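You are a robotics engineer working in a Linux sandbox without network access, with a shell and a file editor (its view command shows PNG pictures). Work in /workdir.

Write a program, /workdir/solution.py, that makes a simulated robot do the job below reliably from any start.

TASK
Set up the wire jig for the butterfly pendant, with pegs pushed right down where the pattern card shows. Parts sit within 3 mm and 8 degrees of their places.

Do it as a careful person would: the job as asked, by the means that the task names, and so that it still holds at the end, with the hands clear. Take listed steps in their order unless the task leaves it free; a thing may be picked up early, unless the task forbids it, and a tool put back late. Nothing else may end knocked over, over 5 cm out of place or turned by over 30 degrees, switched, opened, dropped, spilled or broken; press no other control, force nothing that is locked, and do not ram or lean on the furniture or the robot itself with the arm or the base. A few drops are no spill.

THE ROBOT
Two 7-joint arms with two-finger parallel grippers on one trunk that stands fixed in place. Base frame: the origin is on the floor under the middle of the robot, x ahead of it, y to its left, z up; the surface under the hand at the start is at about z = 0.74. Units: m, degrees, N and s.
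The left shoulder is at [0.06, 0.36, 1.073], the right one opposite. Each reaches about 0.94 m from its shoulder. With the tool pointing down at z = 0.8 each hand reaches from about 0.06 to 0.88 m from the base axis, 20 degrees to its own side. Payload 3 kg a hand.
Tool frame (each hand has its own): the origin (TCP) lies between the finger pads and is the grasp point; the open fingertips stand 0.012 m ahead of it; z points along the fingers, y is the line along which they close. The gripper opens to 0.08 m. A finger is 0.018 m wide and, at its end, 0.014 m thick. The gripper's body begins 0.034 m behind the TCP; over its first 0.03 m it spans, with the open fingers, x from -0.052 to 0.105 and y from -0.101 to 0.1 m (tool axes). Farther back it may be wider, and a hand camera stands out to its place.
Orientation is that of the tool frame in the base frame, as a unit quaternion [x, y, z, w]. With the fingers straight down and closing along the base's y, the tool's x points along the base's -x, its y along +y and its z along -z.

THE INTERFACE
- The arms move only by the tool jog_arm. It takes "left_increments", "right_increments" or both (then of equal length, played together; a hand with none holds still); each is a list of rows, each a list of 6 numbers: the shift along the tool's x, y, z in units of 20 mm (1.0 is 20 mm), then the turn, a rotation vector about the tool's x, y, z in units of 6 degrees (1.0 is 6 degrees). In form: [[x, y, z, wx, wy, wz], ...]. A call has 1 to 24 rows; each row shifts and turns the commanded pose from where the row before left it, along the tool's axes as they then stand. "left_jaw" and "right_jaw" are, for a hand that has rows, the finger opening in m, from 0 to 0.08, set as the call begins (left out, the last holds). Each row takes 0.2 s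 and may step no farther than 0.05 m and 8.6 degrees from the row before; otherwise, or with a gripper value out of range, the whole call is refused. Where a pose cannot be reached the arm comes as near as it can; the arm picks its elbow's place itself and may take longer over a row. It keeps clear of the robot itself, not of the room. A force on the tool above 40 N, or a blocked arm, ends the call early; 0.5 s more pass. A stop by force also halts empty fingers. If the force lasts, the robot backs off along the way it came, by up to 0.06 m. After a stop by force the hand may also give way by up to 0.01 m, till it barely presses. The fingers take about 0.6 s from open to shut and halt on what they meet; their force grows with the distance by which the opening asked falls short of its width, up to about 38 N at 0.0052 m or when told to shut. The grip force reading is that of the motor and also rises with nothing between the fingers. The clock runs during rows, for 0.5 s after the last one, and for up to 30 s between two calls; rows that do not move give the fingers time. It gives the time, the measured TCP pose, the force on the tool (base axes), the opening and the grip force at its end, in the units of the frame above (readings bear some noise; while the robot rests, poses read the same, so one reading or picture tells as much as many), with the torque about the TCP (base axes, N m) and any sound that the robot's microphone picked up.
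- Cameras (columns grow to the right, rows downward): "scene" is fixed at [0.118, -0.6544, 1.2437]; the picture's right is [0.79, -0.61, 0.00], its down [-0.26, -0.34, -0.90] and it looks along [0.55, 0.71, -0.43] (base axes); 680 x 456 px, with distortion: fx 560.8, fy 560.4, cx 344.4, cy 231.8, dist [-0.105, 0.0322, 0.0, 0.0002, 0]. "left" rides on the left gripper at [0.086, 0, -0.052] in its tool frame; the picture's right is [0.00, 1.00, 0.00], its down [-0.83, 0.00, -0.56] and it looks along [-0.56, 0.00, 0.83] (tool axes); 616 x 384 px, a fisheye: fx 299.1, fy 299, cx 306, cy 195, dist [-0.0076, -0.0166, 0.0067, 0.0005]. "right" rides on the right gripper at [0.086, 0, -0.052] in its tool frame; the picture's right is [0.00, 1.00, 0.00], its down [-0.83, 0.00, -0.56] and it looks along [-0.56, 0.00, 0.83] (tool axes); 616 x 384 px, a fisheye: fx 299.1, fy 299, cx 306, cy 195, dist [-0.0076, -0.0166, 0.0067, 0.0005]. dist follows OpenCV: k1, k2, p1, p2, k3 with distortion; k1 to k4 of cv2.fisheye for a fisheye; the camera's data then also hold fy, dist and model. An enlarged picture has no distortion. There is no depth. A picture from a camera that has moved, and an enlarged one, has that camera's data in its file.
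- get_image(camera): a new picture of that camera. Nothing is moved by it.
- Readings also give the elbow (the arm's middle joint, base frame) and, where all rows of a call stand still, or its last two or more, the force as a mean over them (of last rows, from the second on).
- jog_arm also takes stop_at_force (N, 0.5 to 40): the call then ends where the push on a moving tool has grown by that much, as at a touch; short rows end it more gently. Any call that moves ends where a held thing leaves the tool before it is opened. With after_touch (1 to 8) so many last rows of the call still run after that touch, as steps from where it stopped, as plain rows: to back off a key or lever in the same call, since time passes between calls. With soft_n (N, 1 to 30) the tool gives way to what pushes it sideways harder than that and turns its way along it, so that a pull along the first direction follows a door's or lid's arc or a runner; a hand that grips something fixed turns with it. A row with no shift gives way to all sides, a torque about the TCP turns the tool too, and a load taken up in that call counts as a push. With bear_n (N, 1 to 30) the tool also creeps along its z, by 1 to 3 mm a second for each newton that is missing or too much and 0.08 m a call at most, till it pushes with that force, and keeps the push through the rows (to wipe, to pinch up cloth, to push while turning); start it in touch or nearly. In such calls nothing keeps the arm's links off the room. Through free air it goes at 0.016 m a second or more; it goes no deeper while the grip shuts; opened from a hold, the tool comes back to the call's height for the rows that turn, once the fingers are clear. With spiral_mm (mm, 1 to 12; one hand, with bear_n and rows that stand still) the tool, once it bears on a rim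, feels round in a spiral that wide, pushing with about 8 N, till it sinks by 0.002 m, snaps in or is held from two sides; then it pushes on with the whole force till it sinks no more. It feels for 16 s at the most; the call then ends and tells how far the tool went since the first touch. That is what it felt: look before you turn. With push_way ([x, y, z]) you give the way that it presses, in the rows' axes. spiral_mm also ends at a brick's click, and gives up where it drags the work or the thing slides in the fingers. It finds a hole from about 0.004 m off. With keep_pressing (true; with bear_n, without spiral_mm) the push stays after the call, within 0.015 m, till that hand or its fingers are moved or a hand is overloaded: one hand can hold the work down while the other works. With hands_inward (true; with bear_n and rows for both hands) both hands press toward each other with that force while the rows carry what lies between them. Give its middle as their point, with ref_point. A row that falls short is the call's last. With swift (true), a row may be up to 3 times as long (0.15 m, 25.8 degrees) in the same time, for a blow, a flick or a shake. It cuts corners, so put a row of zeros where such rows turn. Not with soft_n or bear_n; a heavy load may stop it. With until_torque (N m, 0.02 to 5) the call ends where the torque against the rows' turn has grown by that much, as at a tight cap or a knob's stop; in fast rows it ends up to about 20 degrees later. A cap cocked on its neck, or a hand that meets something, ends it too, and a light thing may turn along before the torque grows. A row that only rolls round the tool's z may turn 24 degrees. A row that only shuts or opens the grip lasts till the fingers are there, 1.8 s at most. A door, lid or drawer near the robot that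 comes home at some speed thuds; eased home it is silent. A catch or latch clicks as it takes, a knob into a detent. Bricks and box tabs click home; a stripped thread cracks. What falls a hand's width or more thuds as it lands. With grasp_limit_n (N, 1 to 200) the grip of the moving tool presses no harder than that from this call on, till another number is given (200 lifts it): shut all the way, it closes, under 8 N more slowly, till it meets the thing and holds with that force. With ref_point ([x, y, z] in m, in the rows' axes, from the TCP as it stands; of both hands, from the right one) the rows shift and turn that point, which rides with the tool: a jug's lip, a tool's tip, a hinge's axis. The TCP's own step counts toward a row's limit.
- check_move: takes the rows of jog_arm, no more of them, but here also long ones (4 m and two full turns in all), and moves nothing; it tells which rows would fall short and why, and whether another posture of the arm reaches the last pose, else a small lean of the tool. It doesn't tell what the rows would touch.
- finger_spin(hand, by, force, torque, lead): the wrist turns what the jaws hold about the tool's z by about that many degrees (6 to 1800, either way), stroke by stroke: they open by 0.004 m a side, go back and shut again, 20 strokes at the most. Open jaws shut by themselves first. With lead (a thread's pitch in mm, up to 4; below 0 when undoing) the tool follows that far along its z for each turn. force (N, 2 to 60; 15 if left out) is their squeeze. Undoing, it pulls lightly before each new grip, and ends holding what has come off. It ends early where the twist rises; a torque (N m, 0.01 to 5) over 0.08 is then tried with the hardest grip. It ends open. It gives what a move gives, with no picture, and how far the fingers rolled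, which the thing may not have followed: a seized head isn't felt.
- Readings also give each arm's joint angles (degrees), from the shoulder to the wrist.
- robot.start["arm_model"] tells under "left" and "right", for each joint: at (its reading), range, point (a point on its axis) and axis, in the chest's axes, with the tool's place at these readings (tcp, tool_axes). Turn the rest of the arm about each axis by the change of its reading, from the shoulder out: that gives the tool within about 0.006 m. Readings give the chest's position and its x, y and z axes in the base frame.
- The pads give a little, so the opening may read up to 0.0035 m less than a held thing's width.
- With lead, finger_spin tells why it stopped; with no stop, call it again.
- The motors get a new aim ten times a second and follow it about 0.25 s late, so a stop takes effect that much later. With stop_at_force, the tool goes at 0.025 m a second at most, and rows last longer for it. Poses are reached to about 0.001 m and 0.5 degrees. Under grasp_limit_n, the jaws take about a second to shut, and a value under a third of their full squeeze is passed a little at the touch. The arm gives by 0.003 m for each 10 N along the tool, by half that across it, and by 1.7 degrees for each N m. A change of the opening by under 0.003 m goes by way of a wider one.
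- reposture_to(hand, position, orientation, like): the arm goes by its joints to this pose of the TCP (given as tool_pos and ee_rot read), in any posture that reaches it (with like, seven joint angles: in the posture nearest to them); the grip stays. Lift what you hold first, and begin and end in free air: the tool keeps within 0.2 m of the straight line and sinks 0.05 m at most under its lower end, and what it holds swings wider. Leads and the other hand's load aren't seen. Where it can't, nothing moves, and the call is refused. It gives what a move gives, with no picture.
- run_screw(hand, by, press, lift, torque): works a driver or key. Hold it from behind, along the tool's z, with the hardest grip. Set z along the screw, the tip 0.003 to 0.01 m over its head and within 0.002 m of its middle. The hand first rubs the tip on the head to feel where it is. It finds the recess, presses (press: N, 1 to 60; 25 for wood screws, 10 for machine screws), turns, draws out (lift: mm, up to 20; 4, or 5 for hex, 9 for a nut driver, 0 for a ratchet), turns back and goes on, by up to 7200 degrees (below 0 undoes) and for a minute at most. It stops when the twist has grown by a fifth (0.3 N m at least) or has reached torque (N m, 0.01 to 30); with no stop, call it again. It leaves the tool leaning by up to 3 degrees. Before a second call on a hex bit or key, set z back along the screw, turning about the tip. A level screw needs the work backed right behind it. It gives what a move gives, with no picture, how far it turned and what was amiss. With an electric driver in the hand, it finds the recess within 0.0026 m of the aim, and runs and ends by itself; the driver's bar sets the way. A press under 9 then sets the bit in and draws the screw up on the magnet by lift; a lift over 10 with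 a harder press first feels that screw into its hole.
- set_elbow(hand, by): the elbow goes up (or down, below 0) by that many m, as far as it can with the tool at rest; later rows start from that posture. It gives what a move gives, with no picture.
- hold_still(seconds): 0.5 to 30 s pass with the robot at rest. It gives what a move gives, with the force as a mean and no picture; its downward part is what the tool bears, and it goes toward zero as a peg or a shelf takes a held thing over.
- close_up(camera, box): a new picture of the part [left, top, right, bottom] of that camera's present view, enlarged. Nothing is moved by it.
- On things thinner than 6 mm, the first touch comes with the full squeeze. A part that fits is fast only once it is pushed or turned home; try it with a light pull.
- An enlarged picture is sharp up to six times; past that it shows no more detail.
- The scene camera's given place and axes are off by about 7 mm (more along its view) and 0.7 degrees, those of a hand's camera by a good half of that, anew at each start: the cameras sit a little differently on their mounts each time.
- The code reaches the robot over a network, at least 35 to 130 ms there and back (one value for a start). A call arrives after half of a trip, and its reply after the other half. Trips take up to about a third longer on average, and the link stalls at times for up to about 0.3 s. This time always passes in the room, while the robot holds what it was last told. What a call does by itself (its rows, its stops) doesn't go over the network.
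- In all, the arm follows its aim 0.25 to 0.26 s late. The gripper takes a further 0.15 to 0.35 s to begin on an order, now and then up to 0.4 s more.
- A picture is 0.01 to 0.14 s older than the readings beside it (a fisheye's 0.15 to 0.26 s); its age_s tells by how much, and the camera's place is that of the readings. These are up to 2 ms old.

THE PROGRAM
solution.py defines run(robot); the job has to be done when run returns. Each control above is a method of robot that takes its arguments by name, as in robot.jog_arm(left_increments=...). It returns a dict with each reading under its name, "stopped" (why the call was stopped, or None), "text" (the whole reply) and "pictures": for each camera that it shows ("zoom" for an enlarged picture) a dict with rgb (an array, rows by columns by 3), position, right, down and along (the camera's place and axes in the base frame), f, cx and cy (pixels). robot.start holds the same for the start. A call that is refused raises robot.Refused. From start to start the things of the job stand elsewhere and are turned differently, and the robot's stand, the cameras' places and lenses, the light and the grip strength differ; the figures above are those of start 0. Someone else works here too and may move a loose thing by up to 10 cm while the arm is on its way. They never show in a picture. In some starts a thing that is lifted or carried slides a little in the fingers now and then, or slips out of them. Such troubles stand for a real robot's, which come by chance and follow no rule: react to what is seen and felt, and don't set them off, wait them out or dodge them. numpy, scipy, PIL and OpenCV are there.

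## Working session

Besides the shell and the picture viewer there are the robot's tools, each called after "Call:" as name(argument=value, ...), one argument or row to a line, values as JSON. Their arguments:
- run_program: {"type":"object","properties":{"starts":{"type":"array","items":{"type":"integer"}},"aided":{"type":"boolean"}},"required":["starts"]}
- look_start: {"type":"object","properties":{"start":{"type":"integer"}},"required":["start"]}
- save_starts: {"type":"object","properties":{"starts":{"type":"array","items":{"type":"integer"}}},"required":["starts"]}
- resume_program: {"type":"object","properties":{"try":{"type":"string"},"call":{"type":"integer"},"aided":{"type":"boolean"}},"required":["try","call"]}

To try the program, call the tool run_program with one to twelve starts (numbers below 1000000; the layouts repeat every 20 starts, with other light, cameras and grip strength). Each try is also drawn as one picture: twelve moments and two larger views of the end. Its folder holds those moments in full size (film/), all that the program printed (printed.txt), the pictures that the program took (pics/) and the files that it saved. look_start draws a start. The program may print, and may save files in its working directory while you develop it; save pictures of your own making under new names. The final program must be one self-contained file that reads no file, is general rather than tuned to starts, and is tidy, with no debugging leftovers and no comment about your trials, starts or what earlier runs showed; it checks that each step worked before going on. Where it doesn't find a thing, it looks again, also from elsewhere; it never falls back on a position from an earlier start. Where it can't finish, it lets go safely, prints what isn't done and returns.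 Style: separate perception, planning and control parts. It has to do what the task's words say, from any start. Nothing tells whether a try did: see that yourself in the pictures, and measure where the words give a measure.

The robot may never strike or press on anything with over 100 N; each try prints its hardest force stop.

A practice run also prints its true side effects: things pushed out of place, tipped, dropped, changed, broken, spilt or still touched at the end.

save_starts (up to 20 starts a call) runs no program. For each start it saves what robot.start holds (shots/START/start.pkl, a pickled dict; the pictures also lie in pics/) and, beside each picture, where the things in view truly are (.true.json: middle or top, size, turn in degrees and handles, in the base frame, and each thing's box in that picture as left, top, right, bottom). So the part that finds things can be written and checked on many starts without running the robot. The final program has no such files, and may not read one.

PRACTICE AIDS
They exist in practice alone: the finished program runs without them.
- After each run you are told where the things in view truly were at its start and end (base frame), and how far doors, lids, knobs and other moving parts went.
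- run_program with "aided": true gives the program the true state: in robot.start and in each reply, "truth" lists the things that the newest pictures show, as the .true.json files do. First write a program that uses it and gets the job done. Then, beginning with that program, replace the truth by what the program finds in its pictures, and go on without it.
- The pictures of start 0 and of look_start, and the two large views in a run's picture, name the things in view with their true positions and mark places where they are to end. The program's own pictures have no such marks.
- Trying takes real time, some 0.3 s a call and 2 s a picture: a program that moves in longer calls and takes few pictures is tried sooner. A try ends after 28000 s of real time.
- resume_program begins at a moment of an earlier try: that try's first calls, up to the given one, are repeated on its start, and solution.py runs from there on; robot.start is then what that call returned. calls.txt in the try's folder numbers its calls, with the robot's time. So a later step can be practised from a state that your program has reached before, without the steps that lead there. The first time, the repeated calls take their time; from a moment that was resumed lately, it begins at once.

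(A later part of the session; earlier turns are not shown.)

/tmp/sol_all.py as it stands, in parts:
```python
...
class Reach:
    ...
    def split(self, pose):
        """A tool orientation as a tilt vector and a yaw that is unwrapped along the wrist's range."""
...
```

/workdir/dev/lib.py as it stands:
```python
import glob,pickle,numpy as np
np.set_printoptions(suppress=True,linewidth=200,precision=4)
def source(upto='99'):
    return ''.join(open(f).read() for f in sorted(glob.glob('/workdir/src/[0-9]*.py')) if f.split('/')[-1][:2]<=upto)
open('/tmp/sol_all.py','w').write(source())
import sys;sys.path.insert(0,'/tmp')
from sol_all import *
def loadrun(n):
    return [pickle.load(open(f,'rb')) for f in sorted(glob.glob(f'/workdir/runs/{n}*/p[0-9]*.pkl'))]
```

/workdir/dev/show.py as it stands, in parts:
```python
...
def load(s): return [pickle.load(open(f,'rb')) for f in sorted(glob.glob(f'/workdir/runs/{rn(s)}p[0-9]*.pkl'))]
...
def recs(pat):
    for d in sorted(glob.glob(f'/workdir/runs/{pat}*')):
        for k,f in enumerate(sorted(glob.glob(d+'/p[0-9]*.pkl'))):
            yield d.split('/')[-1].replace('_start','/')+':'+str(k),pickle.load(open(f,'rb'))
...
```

```bash
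cd /workdir; cat src/60_plan.py src/65_grasps.py
```

```text
# ----------------------------------------------------------------------------
# Planning: reach, clearance, viewpoints and routes
# ----------------------------------------------------------------------------

def tool_turn(yaw=0.0, lean=0.0, roll=0.0):
    """Tool axes, fingers down; with lean the fingertips point ahead and the camera dips."""
    return rot("z", yaw) @ rot("x", roll) @ rot("y", -lean) @ TOOL_DOWN


def viewing_pose(point, distance, turn, elevation=22.0):
    """Tool pose that has a point at this distance and this angle off the tool's axis in its camera."""
    ray = rot("y", -elevation) @ UP
    return Pose(point - turn @ (CAMERA_MOUNT.p + distance * ray), turn)


class Reach:
    """What one arm can reach, and paths that keep its last joint within its range."""

    def __init__(self, name, readings):
        self.side = SIDE[name]
        self.shoulder = np.add(readings["chest position"], readings["arm_model"][name]["point"][0])

    def bearing(self, point):
        return heading(point - self.shoulder)

    def split(self, pose):
        """A tool orientation as a tilt vector and a yaw that is unwrapped along the wrist's range."""
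        axis = np.cross(-UP, pose.R[:, 2])
        tilt = axis / max(np.linalg.norm(axis), 1e-9) * angle_between(-UP, pose.R[:, 2])
        level = Rotation.from_rotvec(-tilt, degrees=True).as_matrix() @ pose.R
        middle = self.bearing(pose.p - 0.207 * pose.R[:, 2]) - 45 * self.side
        twist = wrap(heading(-level[:, 0]) - middle)
        return tilt, middle + twist, twist

    def stretch(self, pose):
        """Distance from the shoulder to the wrist."""
        offset = pose.to_local(self.shoulder)
        return np.hypot(np.hypot(offset[0], offset[1]) - 0.088, offset[2] + 0.207)

    def strain(self, pose):
        """Zero for an easy pose, growing towards the limits, infinite beyond them."""
        stretch, twist = self.stretch(pose), abs(self.split(pose)[2])
        if not 0.26 < stretch < 0.712 or twist > 150:
            return np.inf
        return max(0, (stretch - 0.66) / 0.04) ** 2 + max(0, (0.33 - stretch) / 0.06) ** 2 + max(0, (twist - 110) / 40) ** 2

    def awkwardness(self, pose):
        """A mild preference for having the camera on the shoulder's side of the hand."""
        return abs(self.split(pose)[1] - self.bearing(pose.p)) / 300

    def path(self, start, end, step):
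        (tilt_a, yaw_a, _), (tilt_b, yaw_b, _) = self.split(start), self.split(end)
        turn = np.hypot(np.linalg.norm(tilt_b - tilt_a), yaw_b - yaw_a)
        count = int(max(1, np.ceil(np.linalg.norm(end.p - start.p) / step), np.ceil(turn / 6.5)))
        for s in np.arange(1, count + 1) / count:
            tilt = Rotation.from_rotvec(tilt_a + s * (tilt_b - tilt_a), degrees=True).as_matrix()
            yield Pose(start.p + s * (end.p - start.p), tilt @ tool_turn(yaw_a + s * (yaw_b - yaw_a)))


# The hand without its fingers as boxes (low corner, high corner) in the tool frame.
HAND_BOXES = [((-0.022, -0.102, -0.110), (0.022, 0.102, -0.034)), ((-0.033, -0.100, -0.110), (0.033, 0.100, -0.060)),
              ((-0.053, -0.020, -0.090), (0.000, 0.020, -0.045)), ((0.000, -0.022, -0.095), (0.116, 0.022, -0.046)),
              ((-0.060, -0.060, -0.300), (0.060, 0.060, -0.100))]


def hand_boxes(opening):
    boxes = list(HAND_BOXES)
    for half_width, thickness, back, front in ((0.009, 0.014, -0.006, FINGERTIP), (0.0105, 0.020, -0.018, -0.006),
                                               (0.0105, 0.028, -0.034, -0.018)):
        for inner in (opening / 2, -opening / 2 - thickness):
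            boxes.append(((-half_width, inner, back), (half_width, inner + thickness, front)))
    return np.array(boxes)


def slab_points(slab):
    half = slab.size * [0.5, 0.5, 0.0]
    rim = box_points(-half, half, 0.003)
    rim = rim[np.any(np.abs(rim[:, :2]) > half[:2] - 1e-6, axis=1)]
    return slab.frame.to_world(np.vstack([rim, rim - 0.009 * UP, box_points(-half, half, 0.012)]))


class Obstacles:
    """Points on everything that a hand must keep off, in groups with a least and an easy distance."""

    def __init__(self, scene, apart_from=None):
        self.pegs = scene.seated_pegs() + [track.peg for track in scene.tracks
                                           if track is not apart_from and track.confidence > 0.7]
        tops = (level_grid(CLUTTER_STEP, TABLE_Z) + scene.heights[..., None] * UP)
        cliff = scene.heights - ndimage.minimum_filter(scene.heights, 3)
        clutter = [tops[(scene.heights > 0) & (scene.heights < TALL)]]
        clutter += [tops[cliff > depth] - depth * UP for depth in np.arange(0.015, TALL, 0.015)]
        card = scene.card.to_world(box_points([*CARD_EDGES[0], 0], [*CARD_EDGES[1], 0], 0.007))
        self.groups = [(np.vstack([slab_points(slab) for slab in scene.slabs]), 0.0008, 0.004),
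                       (np.vstack([np.zeros((0, 3))] + [part for peg in self.pegs for part in peg.parts()]), 0.001, 0.008),
                       (card, 0.002, 0.016), (np.vstack(clutter), 0.0, 0.014)]

    def distances(self, pose, opening):
        """For each group, how far the hand is from it, up to 0.03 m."""
        boxes = hand_boxes(opening)
        found = []
        for points, _, _ in self.groups:
            local = pose.to_local(points)
            local = local[np.all((local > boxes[:, 0].min(axis=0) - 0.03) & (local < boxes[:, 1].max(axis=0) + 0.03), axis=1)]
            beyond = np.maximum(boxes[:, None, 0] - local, local - boxes[:, None, 1])
            signed = np.sqrt(np.sum(np.maximum(beyond, 0) ** 2, axis=2)) + np.minimum(beyond.max(axis=2), 0)
            found.append(signed.min(initial=0.03))
        return np.array(found)

    def tightness(self, pose, opening, leeway=0.0):
        """Zero with room to spare, infinite where the hand would touch something."""
        least, easy = np.array([group[1:] for group in self.groups]).T
        distances = self.distances(pose, opening)
        if np.any(distances < least - leeway):
            return np.inf
        return 3 * np.sum(np.maximum((easy - distances) / (easy - least), 0) ** 2)

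    def free_spot(self, side, near):
        """A point on the bare table before one arm, with room all round it."""
        spots = box_points((0.42, -0.08, TABLE_Z), (0.58, 0.36, TABLE_Z), 0.02) * [1, side, 1]
        room = cKDTree(np.vstack([group[0] for group in self.groups])[:, :2]).query(spots[:, :2])[0]
        return spots[np.argmax(np.minimum(room, 0.08) - 0.05 * np.linalg.norm(spots - near, axis=1))]


def cheapest(options, extra_cost):
    """(total, option) that is least among (cost, option) pairs; extra_cost is never negative."""
    best = np.inf, None
    for cost, option in sorted(options, key=lambda pair: pair[0]):
        if cost >= best[0]:
            break
        best = min(best, (cost + extra_cost(option), option), key=lambda pair: pair[0])
    return best


def parking_pose(hand):
    return Pose(np.array([0.57, 0.42 * SIDE[hand], 0.96]), tool_turn())


def survey_poses(hand, count):
    """Poses that cover one half of the table; they differ a little from one survey to the next."""
    shift = (0.0, -0.03, -0.015)[(count - 1) % 3]
    for x, y in ((0.5, 0.42), (0.72, 0.42), (0.72, 0.13), (0.5, 0.13)):
        yield Pose(np.array([x + shift, (y + shift) * SIDE[hand], 1.0]), tool_turn(0, -12))


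def card_poses():
    for hand, x, y in (("right", 0.52, -0.05), ("right", 0.55, 0.03), ("right", 0.55, -0.15), ("left", 0.52, 0.15)):
        yield hand, Pose(np.array([x, y, 1.03]), tool_turn(0, 35))


def calibration_poses(reach, point):
    """Poses that show the plate from different sides and distances."""
    for turn, lean, distance in ((-70, 0, 0.2), (0, -10, 0.25), (70, 0, 0.2), (0, 18, 0.18)):
        options = [viewing_pose(point, distance, tool_turn(reach.bearing(point) + share * turn, lean + 30 * (1 - share)))
                   for share in (1.0, 0.8, 0.6, 0.4)]
        yield from [pose for pose in options if reach.strain(pose) < 1.2][:1]


def plan_viewpoint(reaches, obstacles, point, distance):
    """(hand, pose) whose camera looks at a point from as nearly straight above as there is room for, or None."""
    options = []
    for (hand, reach), turn, lean, elevation, extra in itertools.product(
            reaches.items(), range(-180, 180, 30), (-10, 0, 12, 24, 36), (12, 24), (0, 0.04, 0.1, 0.2)):
        pose = viewing_pose(point, distance + extra, tool_turn(reach.bearing(point) + turn, lean), elevation)
        cost = ((lean + elevation) / 15) ** 2 + abs(turn) / 120 + 20 * extra + 5 * max(0, -SIDE[hand] * point[1])
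        options.append((cost, (hand, pose)))
    return cheapest(options, lambda option: reaches[option[0]].strain(option[1]) + obstacles.tightness(option[1], 0.08, -0.015))[1]


def search_points(scene):
    """Places for a closer look: where pegs were last handled, behind the blocks, then all the table."""
    likely = [peg.middle for peg in scene.tried[-1:]] + [scene.plate.frame.p]
    likely += [block.frame.p + [0.05, 0.0, 0.0] for block in scene.blocks]
    grid = box_points((0.36, -0.54, TABLE_Z), (0.84, 0.54, TABLE_Z), 0.18)
    grid = grid[~behind_card(scene.card, scene.card.p + 100 * UP, grid, -0.08)]
    return likely[::-1] + sorted(grid, key=lambda point: (abs(point[1]) > 0.4, point[1]))


def plan_route(reach, obstacles, start, end, opening):
    """Waypoints from one pose over the table to another: up, across and down."""
    wanted = np.minimum(np.minimum(obstacles.distances(start, opening), obstacles.distances(end, opening)) - 0.002, 0.02)
    for height, farthest in ((0.83, 1.0), (0.88, 1.0), (0.88, 0.68), (0.94, 0.68), (1.0, 0.6)):
        rises = [pose.shifted(max(height - pose.p[2], 0) * UP) for pose in (start, end)]
        drawn_in = [pose.shifted([min(farthest - pose.p[0], 0), 0, 0]) for pose in rises]
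        route = [rises[0], *drawn_in, rises[1], end]
        poses = [pose for a, b in zip(route, route[1:-1]) for pose in reach.path(a, b, 0.03)]
        if all(np.all(obstacles.distances(pose, opening) >= wanted) for pose in poses):
            break
    return route


# ----------------------------------------------------------------------------
# Planning: grasps, and how each peg gets to its hole
# ----------------------------------------------------------------------------

HOVER = 0.04
RELEASE_PLAY = 0.005
PAD_GIVE = 0.0013
MOST_ATTEMPTS = 5


@dataclass
class Grasp:
    """A tool pose on a peg, the jaw's opening on the way in, and the width that it closes on."""
    pose: Pose
    opening: float
    width: float


@dataclass
class Plan:
    """Which hand picks a peg up and how; which hand sets it where, or none if it is only moved."""
    picker: str
    grasp: Grasp
    placer: str = None
    cell: tuple = None
    lean: float = 0.0


def pinch(point, turn, depth, aside=0.0):
    """Tool pose with a point so far behind the fingertips and so far off the pads' middle line."""
    return Pose(point - turn @ [aside, 0.0, FINGERTIP - depth], turn)


def head_pinch(peg, turn):
    """Tool pose that holds a head from its top end and stays clear of the shoulder's plane."""
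    sine, _, cosine = np.abs(peg.axis @ turn)
    half_hold = (HEAD_LENGTH - 0.004 - FINGER_HALF_WIDTH * sine) / 2
    return pinch(peg.at(half_hold - HEAD_LENGTH), turn, half_hold / cosine)


def head_grasps(peg, lean):
    for yaw in range(0, 360, 15):
        yield 0.0, Grasp(head_pinch(peg, tool_turn(yaw, lean)), 2 * peg.radius + 0.009, 2 * peg.radius)


def pin_grasps(peg):
    """Grasps that leave the head free for the other hand."""
    if peg.lying:
        for turn, roll, opening in itertools.product((0, 180), (0, -7, 7), (0.016, 0.011)):
            axes = tool_turn(heading(peg.axis) + turn, 0, roll)
            room = peg.radius - 0.0015 - (opening / 2 + 0.014) * np.sin(np.radians(abs(roll)))
            pose = pinch(peg.at(FINGER_HALF_WIDTH + 0.002), axes, min(room, 0.006))
            yield abs(roll) / 6 + 0.5 * (opening < 0.016), Grasp(pose, opening, 2 * PIN_RADIUS)
    else:
        for yaw in range(0, 360, 15):
            yield 0.0, Grasp(pinch(peg.at(0.0085), tool_turn(yaw, 18), 0.0042), 0.014, 2 * PIN_RADIUS)


def squeeze(surface, pose):
    """(cost, centred pose, width) of closing the pads on a thing given by points on its surface."""
    local = pose.to_local(surface)
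    local = local[(np.abs(local[:, 0]) < FINGER_HALF_WIDTH + 0.001) & (local[:, 2] < FINGERTIP + 0.001)]
    if len(local) < 2:
        return np.inf, pose, 0.0
    low, high = local[:, 1].min(), local[:, 1].max()
    contacts = np.array([local[np.abs(local[:, 1] - face) < 0.0004].mean(axis=0) for face in (low, high)])
    skew = angle_between(contacts[1] - contacts[0], np.array([0.0, 1.0, 0.0]))
    inset = min(FINGER_HALF_WIDTH - np.abs(contacts[:, 0]).max(), FINGERTIP - contacts[:, 2].max())
    cost = (skew / 20) ** 2 + (max(0.005 - inset, 0) / 0.0025) ** 2 if skew < 30 and inset > 0.0018 else np.inf
    return cost, pose.shifted(pose.R[:, 1] * (low + high) / 2), high - low


def shifting_grasps(peg):
    """Any grasps that will do for moving a peg out of a tight or distant place."""
    if not peg.lying:
        upright = Peg(peg.colour, peg.middle - HEAD_LENGTH / 2 * UP, -UP)
        for lean in (0, 10, 20, 27):
            yield from ((lean / 20, grasp) for _, grasp in head_grasps(upright, lean))
        return
    surface = peg.surface()
    for turn, lean in itertools.product(range(0, 360, 10), (0, 10, -10, 18, -20, -30)):
        axes = tool_turn(heading(peg.axis) + turn, lean)
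        sine, cosine = np.sin(np.radians(lean)), np.cos(np.radians(lean))
        for aside in np.arange(-0.008, 0.0081, 0.002):
            depth = min((peg.radius - 0.0015 - FINGER_HALF_WIDTH * abs(sine) + aside * sine) / cosine, 0.007)
            cost, pose, width = squeeze(surface, pinch(peg.middle, axes, depth, aside))
            yield cost + abs(lean) / 30, Grasp(pose, width + 0.009, width)
            yield cost + abs(lean) / 30 + 0.6, Grasp(pose, width + 0.005, width)


def insertion_pose(held, hole, yaw):
    """Tool pose that seats a peg, given in the tool frame, upright in a hole."""
    turn = tool_turn(yaw, np.degrees(np.arctan2(held.axis[0], held.axis[2])))
    return Pose(hole - turn @ held.shoulder, turn)


def handover_poses(giver, held, lean):
    """Poses in which the giver offers a peg's head between the arms and the other hand holds it."""
    side = SIDE[giver]
    tilt = (180 - angle_between(UP, -held.axis) + lean) / 2
    turn = rot("x", -side * tilt) @ tool_turn(-90 * side * np.sign(held.axis[0]))
    offer = Pose([0.55, 0.0, 0.87 + 0.0025 * max(tilt - 55, 0)] - turn @ held.shoulder, turn)
    return offer, head_pinch(held.carried_by(offer), rot("x", side * tilt) @ tool_turn(90 * side))


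def best_grasp(reach, obstacles, grasps, leeway):
    """(total cost, grasp) that is best among (cost, grasp) pairs."""
    options = [(cost + reach.strain(grasp.pose) + reach.awkwardness(grasp.pose), grasp) for cost, grasp in grasps]
    return cheapest(options, lambda grasp: obstacles.tightness(grasp.pose, grasp.opening, leeway))


def plan_insertion(reach, obstacles, held, hole, leeway):
    """(cost, grasp as it is when the held peg is seated)."""
    if any(np.linalg.norm((np.vstack(peg.parts()) - hole)[:, :2], axis=1).min() < held.radius + 0.003
           for peg in obstacles.pegs):
        return np.inf, None
    width = 2 * held.radius
    grasps = [(0.0, Grasp(insertion_pose(held, hole, yaw), width + RELEASE_PLAY, width)) for yaw in range(0, 360, 15)]
    return best_grasp(reach, obstacles, grasps, leeway)


def plan_set_down(reach, obstacles, pose, held):
    """Tool pose at a free spot in which the held peg, or else the fingertips, just reach the table."""
    spot = obstacles.free_spot(reach.side, pose.p)
    lean = np.degrees(np.arctan2(held.axis[0], held.axis[2]) if held.axis[2] > 0.85 else np.arcsin(-pose.R[2, 0]))
    turn = tool_turn(reach.bearing(spot), np.clip(lean, -30, 20))
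    depths = np.vstack([*held.parts(), hand_boxes(0.0)[len(HAND_BOXES)]]) @ -turn[2]
    return Pose(spot + max(depths.max(), FINGERTIP) * UP, turn)


def next_peg(scene):
    """The peg to turn to next: first any that are in the way or might fall over."""
    def urgency(track):
        manner = ("on its pin", "seated", "lying", "on its head").index(track.stance[0])
        return (scene.attempts(track.peg), track.confidence < 0.7, not scene.plate.covers(track.peg.middle), manner,
                -track.peg.middle[1])

    wanted = [track for track in scene.tracks if scene.open_cells(track.colour) and scene.attempts(track.peg) < MOST_ATTEMPTS]
    return min(wanted, key=urgency, default=None)


class Planner:
    """Chooses hands, grasps and holes for one peg among the obstacles."""

    def __init__(self, scene, reaches, track):
        self.scene, self.reaches, self.peg = scene, reaches, track.peg
        self.obstacles = Obstacles(scene, track)
        self.leeway = 0.001 * max(scene.attempts(track.peg) - 1, 0)

    def _best(self, hand, grasps):
        """The best of these grasps, with a dislike for any that has been tried already."""
        grasps = [(cost + 3 * sum(grasp.pose.is_near(pose, 0.005, 0.3) for pose in self.scene.grasps_tried), grasp)
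                  for cost, grasp in grasps]
        return best_grasp(self.reaches[hand], self.obstacles, grasps, self.leeway)

    def _best_cell(self, hand, lean):
        """(cost, cell); each hand favours the holes that are far from the other one."""
        upright = Peg(self.peg.colour, np.zeros(3), -UP)
        held = upright.carried_by(head_pinch(upright, tool_turn(0, lean)).inverse())
        options = [(0.5 + 5 * SIDE[hand] * (self.scene.plate.frame.p[1] - self.scene.hole(cell)[1]), cell)
                   for cell in self.scene.open_cells(self.peg.colour)]
        return cheapest(options, lambda cell: plan_insertion(self.reaches[hand], self.obstacles, held, self.scene.hole(cell), 0.0)[0])

    def _ways(self):
        shifting = [option for option in shifting_grasps(self.peg) if option[0] < np.inf]
        for hand in self.reaches:
            if self.peg.upright:
                picks = [(hand, lean, *self._best(hand, head_grasps(self.peg, lean))) for lean in (0, 8, 15, 20, 24)]
            else:
                pick = self._best(hand, pin_grasps(self.peg))
                picks = [(OTHER[hand], lean, *pick) for lean in (15, 20, 24)]
            for placer, lean, pick_cost, grasp in picks:
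                if grasp:
                    cell_cost, cell = self._best_cell(placer, lean)
                    yield pick_cost + cell_cost + (lean / 20) ** 2, Plan(hand, grasp, placer, cell, lean)
            cost, grasp = self._best(hand, shifting)
            yield cost + (8.0 if self.peg.upright else 4.0), Plan(hand, grasp)

    def plan(self):
        return cheapest(self._ways(), lambda plan: 2 * max(0.0, -SIDE[plan.picker] * self.peg.shoulder[1]))[1]
```

```bash
cd /workdir; cat src/70_control.py src/80_job.py
```

```text
# ----------------------------------------------------------------------------
# Control: one arm with its gripper and camera
# ----------------------------------------------------------------------------

EASY_POSTURE = [-5.0, 8.0, 0.0, 128.0, 0.0, 45.0, -5.0]


class Setback(Exception):
    """A step did not work out; the job takes stock and tries again."""


class OutOfSight(Setback):
    """There is no room for a camera over some place."""


class Arm:
    def __init__(self, robot, name, readings):
        self.robot, self.name, self.readings = robot, name, readings
        self.reach = Reach(name, readings)
        self.lens = View(readings["pictures"][name], self.pose, self.opening)
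        self.correction = None
        self.held = None

    @property
    def pose(self):
        turn = Rotation.from_quat(self.readings[f"{self.name}_ee_rot"]).as_matrix()
        return Pose(np.array(self.readings[f"{self.name}_tool_pos"], float), turn)

    @property
    def opening(self):
        return self.readings[f"{self.name}_grip_width"]

    @property
    def contorted(self):
        shoulder, _, upper_arm = self.readings[f"{self.name}_joint angles"][:3]
        return abs(shoulder) > 70 or abs(upper_arm) > 30

    def jog(self, rows, jaw=None, **options):
        """Play rows; returns why the robot stopped early, or None."""
        if jaw is not None and abs(jaw - self.opening) > 0.0005:
            options[f"{self.name}_jaw"] = float(np.clip(jaw, 0.0, 0.08))
        for first in range(0, len(rows), 24):
            options[f"{self.name}_increments"] = np.asarray(rows[first:first + 24], float).tolist()
            reply = self.robot.jog_arm(**options)
            self.readings.update(reply)
            if reply["stopped"]:
                return reply["stopped"]
            options.pop(f"{self.name}_jaw", None)
        return None

    def move(self, *waypoints, step=0.04, rest=0, **options):
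        """Go through the waypoints; returns why the robot stopped early, or None."""
        rows, last = [], self.pose
        for waypoint in waypoints:
            for pose in self.reach.path(last, waypoint, step):
                change = last.inverse() @ pose
                rows.append(np.r_[change.p / 0.02, Rotation.from_matrix(change.R).as_rotvec(degrees=True) / 6])
                last = pose
        return self.jog(rows + [np.zeros(6)] * rest, **options)

    def go(self, *waypoints, rest=2, **options):
        """Move through free air; it is a setback to be stopped or to fall short."""
        for route in (waypoints, waypoints[-1:]):
            stopped = self.move(*route, rest=rest, **options)
            if stopped:
                raise Setback(stopped)
            if self.pose.is_near(waypoints[-1], 0.008):
                return
        raise Setback(f"the {self.name} hand falls short of {waypoints[-1].p.round(3)}")

    def straighten(self):
        """Bring the elbow back on top, with the hand where it is."""
        self.readings.update(self.robot.reposture_to(hand=self.name, position=self.pose.p.tolist(), like=EASY_POSTURE,
                                                     orientation=Rotation.from_matrix(self.pose.R).as_quat().tolist()))

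    def approach(self, target, back):
        """Creep up to a pose from an offset; each stage makes up for the error left by the one before."""
        for offset in (back, 0.0, 0.0):
            if not self.pose.is_near(target, 0.0007) and self.move(target.shifted(offset), step=0.004, stop_at_force=4):
                return

    def lift(self, height):
        self.go(self.pose.shifted(0.016 * UP), self.pose.shifted(height * UP), step=0.012)

    def grip(self, peg, width):
        """Shut the jaws on a peg; returns whether something of the right width is between them."""
        self.jog([np.zeros(6)], jaw=0.0)
        if self.opening > 0.002:
            self.held = peg.carried_by(self.pose.inverse())
        return self.held is not None and -0.004 < self.opening - width < 0.001

    def let_go(self, play=RELEASE_PLAY):
        self.held = None
        self.jog([np.zeros(6)], jaw=self.opening + PAD_GIVE + play)

    def picture(self):
        return View(self.robot.get_image(camera=self.name)["pictures"][self.name], self.pose, self.opening, self.correction)

    def look(self, point, half_size):
        """An enlarged picture of the surroundings of a point."""
        local = self.lens.pose.to_local(self.lens.tool.to_world(self.pose.to_local(point)))
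        half = min(self.lens.focal[0] * np.arctan(half_size / np.linalg.norm(local)), 170)
        middle = np.clip(self.lens.project_local(local), half, self.lens.size - half)
        reply = self.robot.close_up(camera=self.name, box=[int(v) for v in (*(middle - half), *(middle + half))])
        return View(reply["pictures"]["zoom"], self.pose, self.opening, self.correction)


# ----------------------------------------------------------------------------
# Control: the job
# ----------------------------------------------------------------------------

MOST_SETBACKS = 10


class Job:
    def __init__(self, robot):
        readings = dict(robot.start)
        self.setbacks = (Setback, robot.Refused)
        self.arms = {name: Arm(robot, name, readings) for name in SIDE}
        self.reaches = {name: arm.reach for name, arm in self.arms.items()}
        self.scene = Scene()
        self.surveys = 0

    # Getting about

    def route(self, arm, pose, jaw=None):
        if self.scene.card is None:
            return [pose]
        return plan_route(arm.reach, Obstacles(self.scene), arm.pose, pose, max(arm.opening, jaw or 0.0))

    def park(self, arm):
        if not arm.pose.is_near(parking_pose(arm.name), 0.02):
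            arm.go(*self.route(arm, parking_pose(arm.name)), rest=0)
        if arm.contorted:
            arm.straighten()

    def travel(self, arm, pose, jaw=None):
        self.park(self.arms[OTHER[arm.name]])
        if arm.contorted and not arm.held:
            self.park(arm)
        arm.go(*self.route(arm, pose, jaw), jaw=jaw)

    def view_from_above(self, point, distance):
        viewpoint = plan_viewpoint(self.reaches, Obstacles(self.scene), point, distance)
        if viewpoint is None:
            raise OutOfSight(f"no camera gets near {point.round(2)}")
        hand, pose = viewpoint
        self.travel(self.arms[hand], pose)
        return self.arms[hand].look(point, 0.6 * distance)

    # Taking stock

    def survey(self):
        """Find everything on the table anew."""
        scene, views = self.scene, []
        self.surveys += 1
        for hand, arm in self.arms.items():
            for pose in survey_poses(hand, self.surveys):
                self.travel(arm, pose, jaw=0.08)
                views.append((hand, arm.picture()))
        self.locate_plate(views)
        views = [view for _, view in views]
        card_view = self.read_card()
        scene.blocks, scene.tracks = find_blocks(views), []
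        scene.heights = clutter_heights(views + [card_view], scene.card, scene.slabs)
        if scene.seated:
            self.check_plate()
        for view in views:
            scene.observe(view)

    def locate_plate(self, views):
        """Find the plate; the first time, its holes also serve to calibrate both cameras."""
        sightings = plate_sightings(views)
        if not sightings:
            raise Setback("the plate is not to be seen")
        frame = fit_plate(sightings)[0]
        if self.scene.plate is None:
            for hand, arm in self.arms.items():
                for pose in calibration_poses(arm.reach, frame.p):
                    self.travel(arm, pose)
                    view = arm.look(frame.p, 0.13)
                    holes = find_holes(view, frame.p, 0.14)
                    sightings += [(hand, view, *holes)] if holes else []
            frame, corrections, errors = fit_plate(sightings, list(self.arms))
            if max(errors) > 2.5 or any(sum(s[0] == hand for s in sightings) < 3 for hand in self.arms):
                raise Setback("the views of the plate do not agree")
            for hand, view in views:
                self.arms[hand].correction = corrections[hand]
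                view.pose = view.stated @ corrections[hand]
        self.scene.plate = Slab(frame, PLATE_SIZE)

    def read_card(self):
        for hand, pose in card_poses():
            arm = self.arms[hand]
            self.travel(arm, pose)
            wide = arm.picture()
            card = find_card(wide)
            view = card and arm.look(card.p, 0.17)
            card = view and find_card(view)
            pattern = card and read_pattern(view, card)
            if pattern:
                self.scene.card, self.scene.pattern = card, pattern
                return wide
        raise Setback("the pattern card cannot be read")

    def check_plate(self):
        """Strike out the pegs that no longer show in their holes."""
        scene = self.scene
        view = self.view_from_above(scene.plate.frame.p, 0.23)
        holes = find_holes(view, scene.plate.frame.p, 0.14)
        if holes is None:
            raise Setback("the plate is not where it was")
        scene.plate = Slab(fit_plate([(None, view, *holes)])[0], PLATE_SIZE)
        scene.seated = [cell for cell in scene.seated if shows_peg(view, scene.peg_in(cell), scene.slabs)]

    def search(self):
        """Look closely over the table until a peg turns up that is still wanted."""
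        for point in search_points(self.scene):
            with contextlib.suppress(OutOfSight):
                self.scene.observe(self.view_from_above(point, 0.23))
            if next_peg(self.scene):
                return
        raise Setback("a peg is not to be found")

    # Handling a peg

    def handle(self, track):
        """Look closely at a peg, then bring it to its hole or at least to a better place."""
        scene = self.scene
        scene.tried.append(track.peg)
        view = self.view_from_above(track.peg.middle, 0.18)
        if track not in scene.observe_closely(view):
            scene.forget(track)
            if track.confidence > 1.2:
                raise Setback(f"a {track.colour} peg is not where it was")
            return
        track.peg = refine_peg(view, track.peg, track.stance, scene.slabs)
        plan = Planner(scene, self.reaches, track).plan()
        if plan is None:
            return
        arm = self.arms[plan.picker]
        as_planned = self.pick(arm, track, plan.grasp)
        if plan.placer is None or not as_planned:
            self.put_down(arm)
            return
        if plan.placer != plan.picker:
            self.hand_over(arm, self.arms[plan.placer], plan.lean)
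        self.seat(self.arms[plan.placer], plan.cell)

    def pick(self, arm, track, grasp):
        """Lift a peg; returns whether it lies between the pads as planned."""
        scene, peg = self.scene, track.peg
        scene.grasps_tried.append(grasp.pose)
        self.travel(arm, grasp.pose.shifted(HOVER * UP), jaw=grasp.opening)
        view = arm.look(peg.middle, 0.045)
        seen = refine_peg(view, peg, track.stance, scene.slabs)
        if np.linalg.norm(seen.middle - peg.middle) > 0.005 or not shows_peg(view, seen, scene.slabs):
            if not shows_peg(view, peg, scene.slabs):
                raise Setback(f"a {peg.colour} peg is not where it was")
        arm.approach(grasp.pose, 0.02 * UP)
        if not arm.pose.is_near(grasp.pose, 0.0025):
            raise Setback(f"the fingers meet something beside a {peg.colour} peg")
        scene.forget(track)
        as_planned = arm.grip(peg, grasp.width)
        if not arm.held or arm.opening > grasp.width + 0.002:
            arm.let_go(grasp.opening - arm.opening - PAD_GIVE)
            raise Setback(f"the fingers did not close on a {peg.colour} peg")
        arm.lift(HOVER)
        return as_planned

    def hand_over(self, giver, taker, lean):
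        offer, hold = handover_poses(giver.name, giver.held, lean)
        self.travel(giver, offer)
        peg = giver.held.carried_by(giver.pose)
        hold = hold.shifted(giver.pose.p - offer.p)
        taker.go(hold.shifted(-0.09 * peg.axis), hold.shifted(-0.03 * peg.axis), jaw=2 * peg.radius + 0.016, rest=0)
        taker.approach(hold, -0.015 * peg.axis)
        taken = taker.grip(peg, 2 * peg.radius)
        leaver, way = (giver, peg.axis - giver.pose.R[:, 2]) if taken else (taker, -peg.axis)
        leaver.let_go(0.014)
        leaver.go(leaver.pose.shifted(0.06 * unit(way)), step=0.02, rest=0)
        self.park(leaver)
        if not taken:
            raise Setback(f"the {taker.name} hand did not get hold of the {peg.colour} peg")

    def seat(self, arm, cell):
        """Put the held peg into its hole, push it home and see that it stays there."""
        scene, colour = self.scene, arm.held.colour
        self.travel(arm, self.seating_pose(arm, cell).shifted(HOVER * UP))
        for _ in range(3):
            frame = follow_plate(arm.look(scene.hole(cell), 0.07), scene.plate.frame)
            if frame is None:
                raise Setback("the plate is not where it was")
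            scene.plate = Slab(frame, PLATE_SIZE)
            held = fit_held_peg(arm.look(arm.pose.to_world(arm.held.shoulder), 0.028), arm.held)
            if held is None:
                raise Setback(f"the {colour} peg has slipped in the fingers")
            arm.held = held
            if self.push_home(arm, self.seating_pose(arm, cell)):
                break
            arm.lift(HOVER - PIN_LENGTH)
        else:
            raise Setback(f"the {colour} peg does not go into {cell_name(cell)}")
        arm.let_go()
        arm.lift(HOVER + 0.01)
        peg = scene.peg_in(cell)
        if not stands_at(arm.look(peg.middle, 0.045), peg, scene.slabs):
            raise Setback(f"the {colour} peg does not sit in {cell_name(cell)}")
        scene.seated.append(cell)
        print(f"{colour} peg set in {cell_name(cell)}")

    def seating_pose(self, arm, cell):
        grasp = plan_insertion(arm.reach, Obstacles(self.scene), arm.held, self.scene.hole(cell), 0.0005)[1]
        if grasp is None:
            raise Setback(f"the {arm.held.colour} peg cannot be set as it is held")
        return grasp.pose

    @staticmethod
    def push_home(arm, seated):
        """Lower the pin into its hole and press; returns whether the head came down on the plate."""
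        arm.go(seated.shifted(HOVER * UP), rest=0)
        arm.approach(seated.shifted((PIN_LENGTH + 0.003) * UP), 0.008 * UP)
        arm.move(seated.shifted(-0.004 * UP), step=0.002, stop_at_force=6)
        if arm.opening > 0.002 and arm.pose.p[2] - seated.p[2] > PIN_LENGTH - 0.004:
            arm.jog(np.zeros((3, 6)), bear_n=10, spiral_mm=4, push_way=(-UP @ arm.pose.R).tolist())
        if arm.opening < 0.002:
            raise Setback(f"the {arm.held.colour} peg has left the fingers")
        return arm.pose.p[2] - seated.p[2] < 0.003

    def put_down(self, arm):
        """Set the held peg on a free part of the table."""
        pose = plan_set_down(arm.reach, Obstacles(self.scene), arm.pose, arm.held)
        self.travel(arm, pose.shifted(HOVER * UP))
        arm.approach(pose.shifted(0.006 * UP), 0.0)
        arm.move(pose.shifted(-0.001 * UP), step=0.001, stop_at_force=2.5)
        peg = arm.held.carried_by(arm.pose)
        arm.let_go(0.016)
        arm.lift(HOVER)
        self.scene.observe(self.view_from_above(peg.middle, 0.18))

    def clear_hands(self):
        """Put down whatever is held and withdraw both hands."""
        for arm in self.arms.values():
            if arm.opening < 0.002:
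                arm.held = None
        for arm in sorted(self.arms.values(), key=lambda arm: arm.held is not None):
            if arm.pose.p[2] < TABLE_Z + HOVER + 0.01:
                arm.lift(HOVER)
            if arm.held:
                self.put_down(arm)
            self.park(arm)

    def work(self):
        """Set pegs until the plate shows the whole pattern."""
        self.survey()
        while self.scene.open_cells():
            track = next_peg(self.scene)
            if track:
                self.handle(track)
            else:
                self.search()
        self.check_plate()
        if self.scene.open_cells():
            raise Setback("a peg has left its hole")

    def run(self):
        """Work on through setbacks for as long as the pattern keeps growing."""
        setbacks, most_seated, done = 0, 0, False
        while not done and setbacks < MOST_SETBACKS:
            try:
                self.clear_hands()
                self.work()
                done = True
            except self.setbacks as setback:
                print(f"Taking stock again: {setback}")
                setbacks = 1 if len(self.scene.seated) > most_seated else setbacks + 1
                most_seated = max(most_seated, len(self.scene.seated))
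        self.withdraw()
        if done:
            print("The jig is set up.")
        elif self.scene.pattern:
            print("Not done: no peg is set in", ", ".join(map(cell_name, self.scene.open_cells())) or "a checked state")
        else:
            print("Not done: no peg is set, as the plate or the card was not found.")

    def withdraw(self):
        try:
            self.clear_hands()
        except self.setbacks:
            for arm in self.arms.values():
                with contextlib.suppress(*self.setbacks):
                    arm.let_go()
                    self.park(arm)


def run(robot):
    Job(robot).run()
```

```bash
cd /workdir; for s in 2 6 7 8 18; do echo "=== $s"; grep -B6 "^SETBACK" runs/014_start$s/log.txt | cut -c1-190; done
```

```text
=== 2
NEXT ('blue [0.7315 0.4541 0.752 ] [-0. -0. -1.]', 'on its pin', 2.9)
  p18 c44 t82.4 handle left
  REFINE [-0.2 -0.1  0. ] 0
  PLAN blue [0.7312 0.4541 0.752 ] [-0. -0. -1.] left>left F7 lean0 yaw15 at [0.7312 0.4541 0.7683] w0.0190 d[30. 30. 30. 30.]
  p19 c46 t87.3 handle/pick left
  REFINE [115.8  23.4   0. ] 0
SETBACK a blue peg is not where it was
--
    c93 handle/pick/approach left [0.6638, 0.3223, 0.7939] F[-0.3, 0.1, 0.6] w0.0328 
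    c94 handle/pick/approach left [0.6618, 0.3241, 0.7755] F[-0.1, -0.1, 0.2] w0.0328 
    c95 handle/pick/approach left [0.6626, 0.3217, 0.7734] F[-0.5, 0.2, -0.6] w0.0328 
    c96 handle/pick/grip left [0.6635, 0.321, 0.7734] F[0.9, 0.3, 0.8] w0.0228 
  p37 c99 t197.2 handle/seat left
  PLATE None
SETBACK the plate is not where it was
=== 6
NEXT ('black [0.7477 0.2383 0.7465] [-0.1  -0.99  0.  ]', 'lying', 3.8)
  p58 c210 t332.2 handle left
  REFINE [-0.2  0.   0. ] 2
  PLAN black [0.7486 0.238  0.7465] [-0.06 -1.    0.  ] left>None None lean0.0 yaw-4 at [0.7513 0.2408 0.7552] w0.0300 d[ 2.6  6.4 13.  30. ]
  p59 c212 t335.9 handle/pick left
  REFINE [-9.6  6.2  0. ] 8
SETBACK a black peg is not where it was
=== 7
NEXT ('black [0.7194 0.2388 0.7465] [-0.98  0.21  0.  ]', 'lying', 3.6)
  p64 c235 t406.3 handle left
  REFINE [-0.1  0.6  0. ] 5
  PLAN black [0.7189 0.2394 0.7465] [-0.99  0.13  0.  ] left>right D3 lean15 yaw-7 at [0.708  0.2408 0.7538] w0.0048 d[25.1 23.7 30.  30. ]
  p65 c237 t409.5 handle/pick left
  REFINE [ 37.5 -34.6   0. ] 76
SETBACK a black peg is not where it was
=== 8
    c182 handle/seat/push_home/approach right [0.5592, 0.0777, 0.7871] F[-0.1, -0.2, -0.5] w0.0229 
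    c183 handle/seat/push_home/approach right [0.5582, 0.0787, 0.788] F[-0.6, 0.7, -0.7] w0.0229 
    c184 handle/seat/push_home right [0.5598, 0.078, 0.7731] F[-1.2, -0.7, 0.1] w0.0229 stopped in row 10 (right hand): the force on the tool changed by as much as was asked; the commanded p
  p52 c187 t308.6 handle/seat right
NEXT ('black [0.7983 0.446  0.7465] [ 0.67 -0.74  0.  ]', 'lying', 1.4)
  p53 c190 t317.2 handle left
SETBACK a black peg is not where it was
=== 18
NEXT ('blue [0.6196 0.3298 0.752 ] [-0. -0. -1.]', 'on its pin', 3.6)
  p23 c65 t115.5 handle left
  REFINE [ 0. -0.  0.] 0
  PLAN blue [0.6188 0.3305 0.752 ] [-0. -0. -1.] left>left F3 lean0 yaw0 at [0.6188 0.3305 0.7683] w0.0190 d[30. 30. 30. 30.]
  p24 c67 t118.4 handle/pick left
  REFINE [110.  -15.5   0. ] 0
SETBACK a blue peg is not where it was
```

```bash
cd /workdir; cat dev/rec.py; cat dev/show.py; ls runs/014_start16 | head -20; cat runs/014_start16/printed.txt
```

```text
# ---- development recorder ----
import pickle as _pk, traceback as _tb
np.set_printoptions(suppress=True,linewidth=200,precision=4)
_LOG=open('log.txt','w')
def log(*a): print(*a,file=_LOG,flush=True)
class Recorder:
    def __init__(s,robot):
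        s._r=robot;s.start=robot.start;s.Refused=robot.Refused;s.n=0;s.c=0;s.state={k:v for k,v in robot.start.items() if k.startswith(('left_','right_','time'))};s.tag='';s.truth=robot.start.get('truth');s.job=None
    def __getattr__(s,name):
        f=getattr(s._r,name)
        def call(**kw):
            rep=f(**kw);s.c+=1
            s.state.update({k:v for k,v in rep.items() if k.startswith(('left_','right_','time'))})
            st='/'.join(fr.name for fr in _tb.extract_stack()[:-1] if fr.name in _NAMES)
            if rep.get('stopped') or 'stop_at_force' in kw or 'bear_n' in kw or 'grip' in st:
                h='left' if 'left_increments' in kw else 'right'
                log(f'    c{s.c} {st} {h} {rep[h+"_tool_pos"]} F{rep[h+"_ft_force"]} w{rep[h+"_grip_width"]} {str(rep.get("stopped") or "")[:150]}')
            if rep.get('pictures') and 'camera' in kw:
                s.truth=rep.get('truth');sc=s.job.scene;held=s.job.arms[kw['camera']].held
                pic=dict(list(rep['pictures'].values())[0]);c=s.job.arms[kw['camera']].correction
                pic.update(cam=kw['camera'],box=kw.get('box'),tag=st,state=dict(s.state),truth=s.truth,cor=c and (c.p,c.R),call=s.c,
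                           slabs=[(b.frame.p,b.frame.R,b.size) for b in sc.slabs if b],card=sc.card and (sc.card.p,sc.card.R),seated={c:sc.pattern[c] for c in sc.seated},held=held and (held.colour,held.shoulder,held.axis),
                           tracks=[(t.colour,t.peg.shoulder,t.peg.axis,t.stance,t.confidence) for t in sc.tracks],cur=_CUR and (_CUR[0].colour,_CUR[0].peg.shoulder,_CUR[0].peg.axis,_CUR[0].stance))
                _pk.dump(pic,open(f'p{s.n:03d}.pkl','wb'))
                if 'survey' not in st: log(f'  p{s.n} c{s.c} t{s.state["time"]} {st} {kw["camera"]}')
                s.n+=1
            return rep
        return call
_NAMES={'survey','locate_plate','read_card','check_plate','search','handle','pick','hand_over','seat','push_home','put_down','clear_hands','approach','grip','lift','let_go','park'}
_CUR=[]
def _wrap(owner,name,after):
    f=owner[name] if isinstance(owner,dict) else getattr(owner,name)
    def g(*a,**k):
        r=f(*a,**k);after(r,*a);return r
    if isinstance(owner,dict): owner[name]=g
    else: setattr(owner,name,g)
def _pg(p): return p and f'{p.colour} {p.shoulder.round(4)} {p.axis.round(2)}'
def _np(t,sc):
    _CUR[:]=[t] if t else []
    log('NEXT',t and (_pg(t.peg),t.stance[0],round(float(t.confidence),1)))
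_wrap(globals(),'next_peg',_np)
_wrap(Planner,'plan',lambda p,s:log('  PLAN',_pg(s.peg),p and f'{p.picker}>{p.placer} {p.cell and cell_name(p.cell)} lean{p.lean} yaw{s.reaches[p.picker].split(p.grasp.pose)[1]:.0f} at {p.grasp.pose.p.round(4)} w{p.grasp.width:.4f} d{(s.obstacles.distances(p.grasp.pose,p.grasp.opening)*1e3).round(1)}'))
_wrap(globals(),'refine_peg',lambda r,v,p,*a:log('  REFINE',((r.middle-p.middle)*1e3).round(1),round(angle_between(r.axis,p.axis))))
_wrap(globals(),'fit_held_peg',lambda r,v,p,*a:log('  HELD',_pg(p),'->',_pg(r)))
_wrap(globals(),'follow_plate',lambda r,v,f:log('  PLATE',r and ((r.p-f.p)*1e3).round(1)))
_wrap(Job,'survey',lambda r,j:log('SURVEY',j.scene.plate.frame.p,len(j.scene.blocks),[(t.colour[:3],*t.peg.middle[:2].round(2).tolist(),t.stance[0][-4:],round(float(t.confidence),1)) for t in j.scene.tracks if t.colour!='green']))
_wrap(Setback,'__init__',lambda r,s,m:log('SETBACK',m))
def run(robot):
    r=Recorder(robot);r.job=Job(r);r.job.run()
from lib import *
import sys
def montage(ims,cols,size,out,labels=None):
    o=[]
    for k,im in enumerate(ims):
        im=np.ascontiguousarray(im)
        if im.ndim==2: im=np.dstack([im]*3)
        im=np.clip(im,0,255).astype(np.uint8)
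        s=size/im.shape[1];im=cv2.resize(im,None,fx=s,fy=s,interpolation=cv2.INTER_AREA if s<1 else cv2.INTER_CUBIC)
        if labels: cv2.putText(im,str(labels[k]),(3,12),0,0.4,(255,255,0),1)
        o.append(im)
    rows=[]
    for i in range(0,len(o),cols):
        r=o[i:i+cols];h=max(m.shape[0] for m in r);c=np.zeros((h,size*cols,3),np.uint8)
        for j,m in enumerate(r):c[:m.shape[0],j*size:j*size+min(size,m.shape[1])]=m[:,:size]
        rows.append(c)
    cv2.imwrite(out,np.vstack(rows)[...,::-1])
def rn(s): return f'008_start{s}/' if s<10 else f'009_start{s}/'
def load(s): return [pickle.load(open(f,'rb')) for f in sorted(glob.glob(f'/workdir/runs/{rn(s)}p[0-9]*.pkl'))]
if __name__=='__main__':
    P=load(0)
    montage([p['rgb'] for p in P if p['tag'] in('survey','card')],3,616,'v1.png')
def cal(s): return {h:Pose(*k) for h,k in pickle.load(open('/workdir/dev/cal.pkl','rb'))[s].items()}
def views(s,tags):
    c=cal(s); out=[]
    for p in load(s):
        if (p['tag'] if isinstance(p['tag'],str) else p['tag'][0]) in tags:
            v=mkview(p,c[p['cam']]); v.rec=p; out.append(v)
    return out
def truth(s):
    out=[]
    for p in load(s):
        for t in p['truth']:
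            if not any(t['name']==o['name'] and np.linalg.norm(np.subtract(t['centre'],o['centre']))<0.01 for o in out): out.append(t)
    return out
def mkview(p,c=None):
    st,h=p['state'],p['cam']
    return View(p,Pose(np.array(st[h+'_tool_pos']),Rotation.from_quat(st[h+'_ee_rot']).as_matrix()),st[h+'_grip_width'],c)
def rv(p):
    v=mkview(p,p['cor'] and Pose(*p['cor']));v.rec=p;return v
def rslabs(p): return [Slab(Pose(a,b),c) for a,b,c in p['slabs']]
def draw(im,v,peg,col=(0,255,0)):
    for q in peg.parts(): cv2.polylines(im,[cv2.convexHull(v.project(q).round().astype(np.int32))],True,col,1)
def near(p,name,pt): return min([t for t in p['truth'] if name in t['name']],key=lambda t:np.linalg.norm(t['centre']-pt),default=None)
def recs(pat):
    for d in sorted(glob.glob(f'/workdir/runs/{pat}*')):
        for k,f in enumerate(sorted(glob.glob(d+'/p[0-9]*.pkl'))):
            yield d.split('/')[-1].replace('_start','/')+':'+str(k),pickle.load(open(f,'rb'))
def crop(im,v,pt,half):
    c=v.project(pt);h=int(v.focal[0]*half/np.linalg.norm(pt-v.pose.p));return cv2.getRectSubPix(im,(2*h,2*h),tuple(map(float,c)))
calls.txt
film
film.png
log.txt
p000.pkl
p001.pkl
p002.pkl
p003.pkl
p004.pkl
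p005.pkl
p006.pkl
p007.pkl
p008.pkl
p009.pkl
p010.pkl
p011.pkl
p012.pkl
p013.pkl
p014.pkl
p015.pkl
gold peg set in B8
blue peg set in F7
red peg set in G5
red peg set in C5
red peg set in E5
blue peg set in F3
black peg set in D3
black peg set in A6
gold peg set in B2
black peg set in A4
black peg set in D7
The jig is set up.
```

```bash
cd /workdir/dev; cat > t_moves.py <<'E'
from show import *
pat=sys.argv[1]
last={}
for name,p in recs(pat):
    run=name.split(':')[0]
    for t in p['truth'] or []:
        if 'peg' in t['name'] and 'block' not in t['name']: continue
        key=(run,t['name'])
        c=np.array(t['centre'])
        if key in last:
            d=np.linalg.norm(c-last[key][0])
            if d>0.0015: print(name,t['name'],'moved',((c-last[key][0])*1e3).round(1),'since',last[key][1],p['tag'],'call',p['call'])
        last[key]=(c,name+' '+p['tag']+' c%d'%p['call'])
E
python t_moves.py 014; python t_moves.py 013; python - <<'E'
import pickle
p=pickle.load(open('/workdir/runs/014_start16/p000.pkl','rb'))
print(p['truth'][:3]); print(set(t['name'] for t in p['truth']))
E
```

```text
014/11:69 teal beaded t-shirt moved [-1. -1. -3.] since 014/11:67 handle/pick c234 survey call 245
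014/16:50 pale peg block moved [-1. 13.  0.] since 014/16:49 handle/pick c168 handle/put_down call 182
014/2:34 wire jig plate moved [-1. -2.  0.] since 014/2:33 handle/seat c79 handle/seat call 87
014/8:35 pale peg block moved [ 0. -2.  0.] since 014/8:34 handle/pick c109 handle/seat call 116
013/10:55 teal beaded t-shirt moved [-1. -2. -3.] since 013/10:54 handle/pick c187 handle/put_down call 200
013/10:69 butterfly pattern card moved [  8. -10.   0.] since 013/10:48 handle c165 survey call 259
013/5:74 butterfly pattern card moved [1. 3. 0.] since 013/5:60 handle/pick c210 survey call 286
013/5:91 teal beaded t-shirt moved [ 0.  0. -3.] since 013/5:89 handle/pick c328 survey call 339
[{'name': 'wire jig plate', 'centre': [0.599, 0.095, 0.748], 'size': [0.2, 0.164, 0.016], 'yaw': 36.0, 'tilt': 0, 'foot_top_z': [0.74, 0.756]}, {'name': 'blue jig peg', 'centre': [0.593, 0.276, 0.755], 'size': [0.019, 0.019, 0.03], 'yaw': -40.0, 'tilt': 0, 'foot_top_z': [0.74, 0.77]}, {'name': 'gold jig peg', 'centre': [0.702, 0.475, 0.755], 'size': [0.024, 0.024, 0.03], 'yaw': 16.0, 'tilt': 0, 'foot_top_z': [0.74, 0.77]}]
{'black jig peg', 'gold jig peg', 'wire jig plate', 'pale peg block', 'red jig peg', 'green jig peg', 'dark peg block', 'blue jig peg'}
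```

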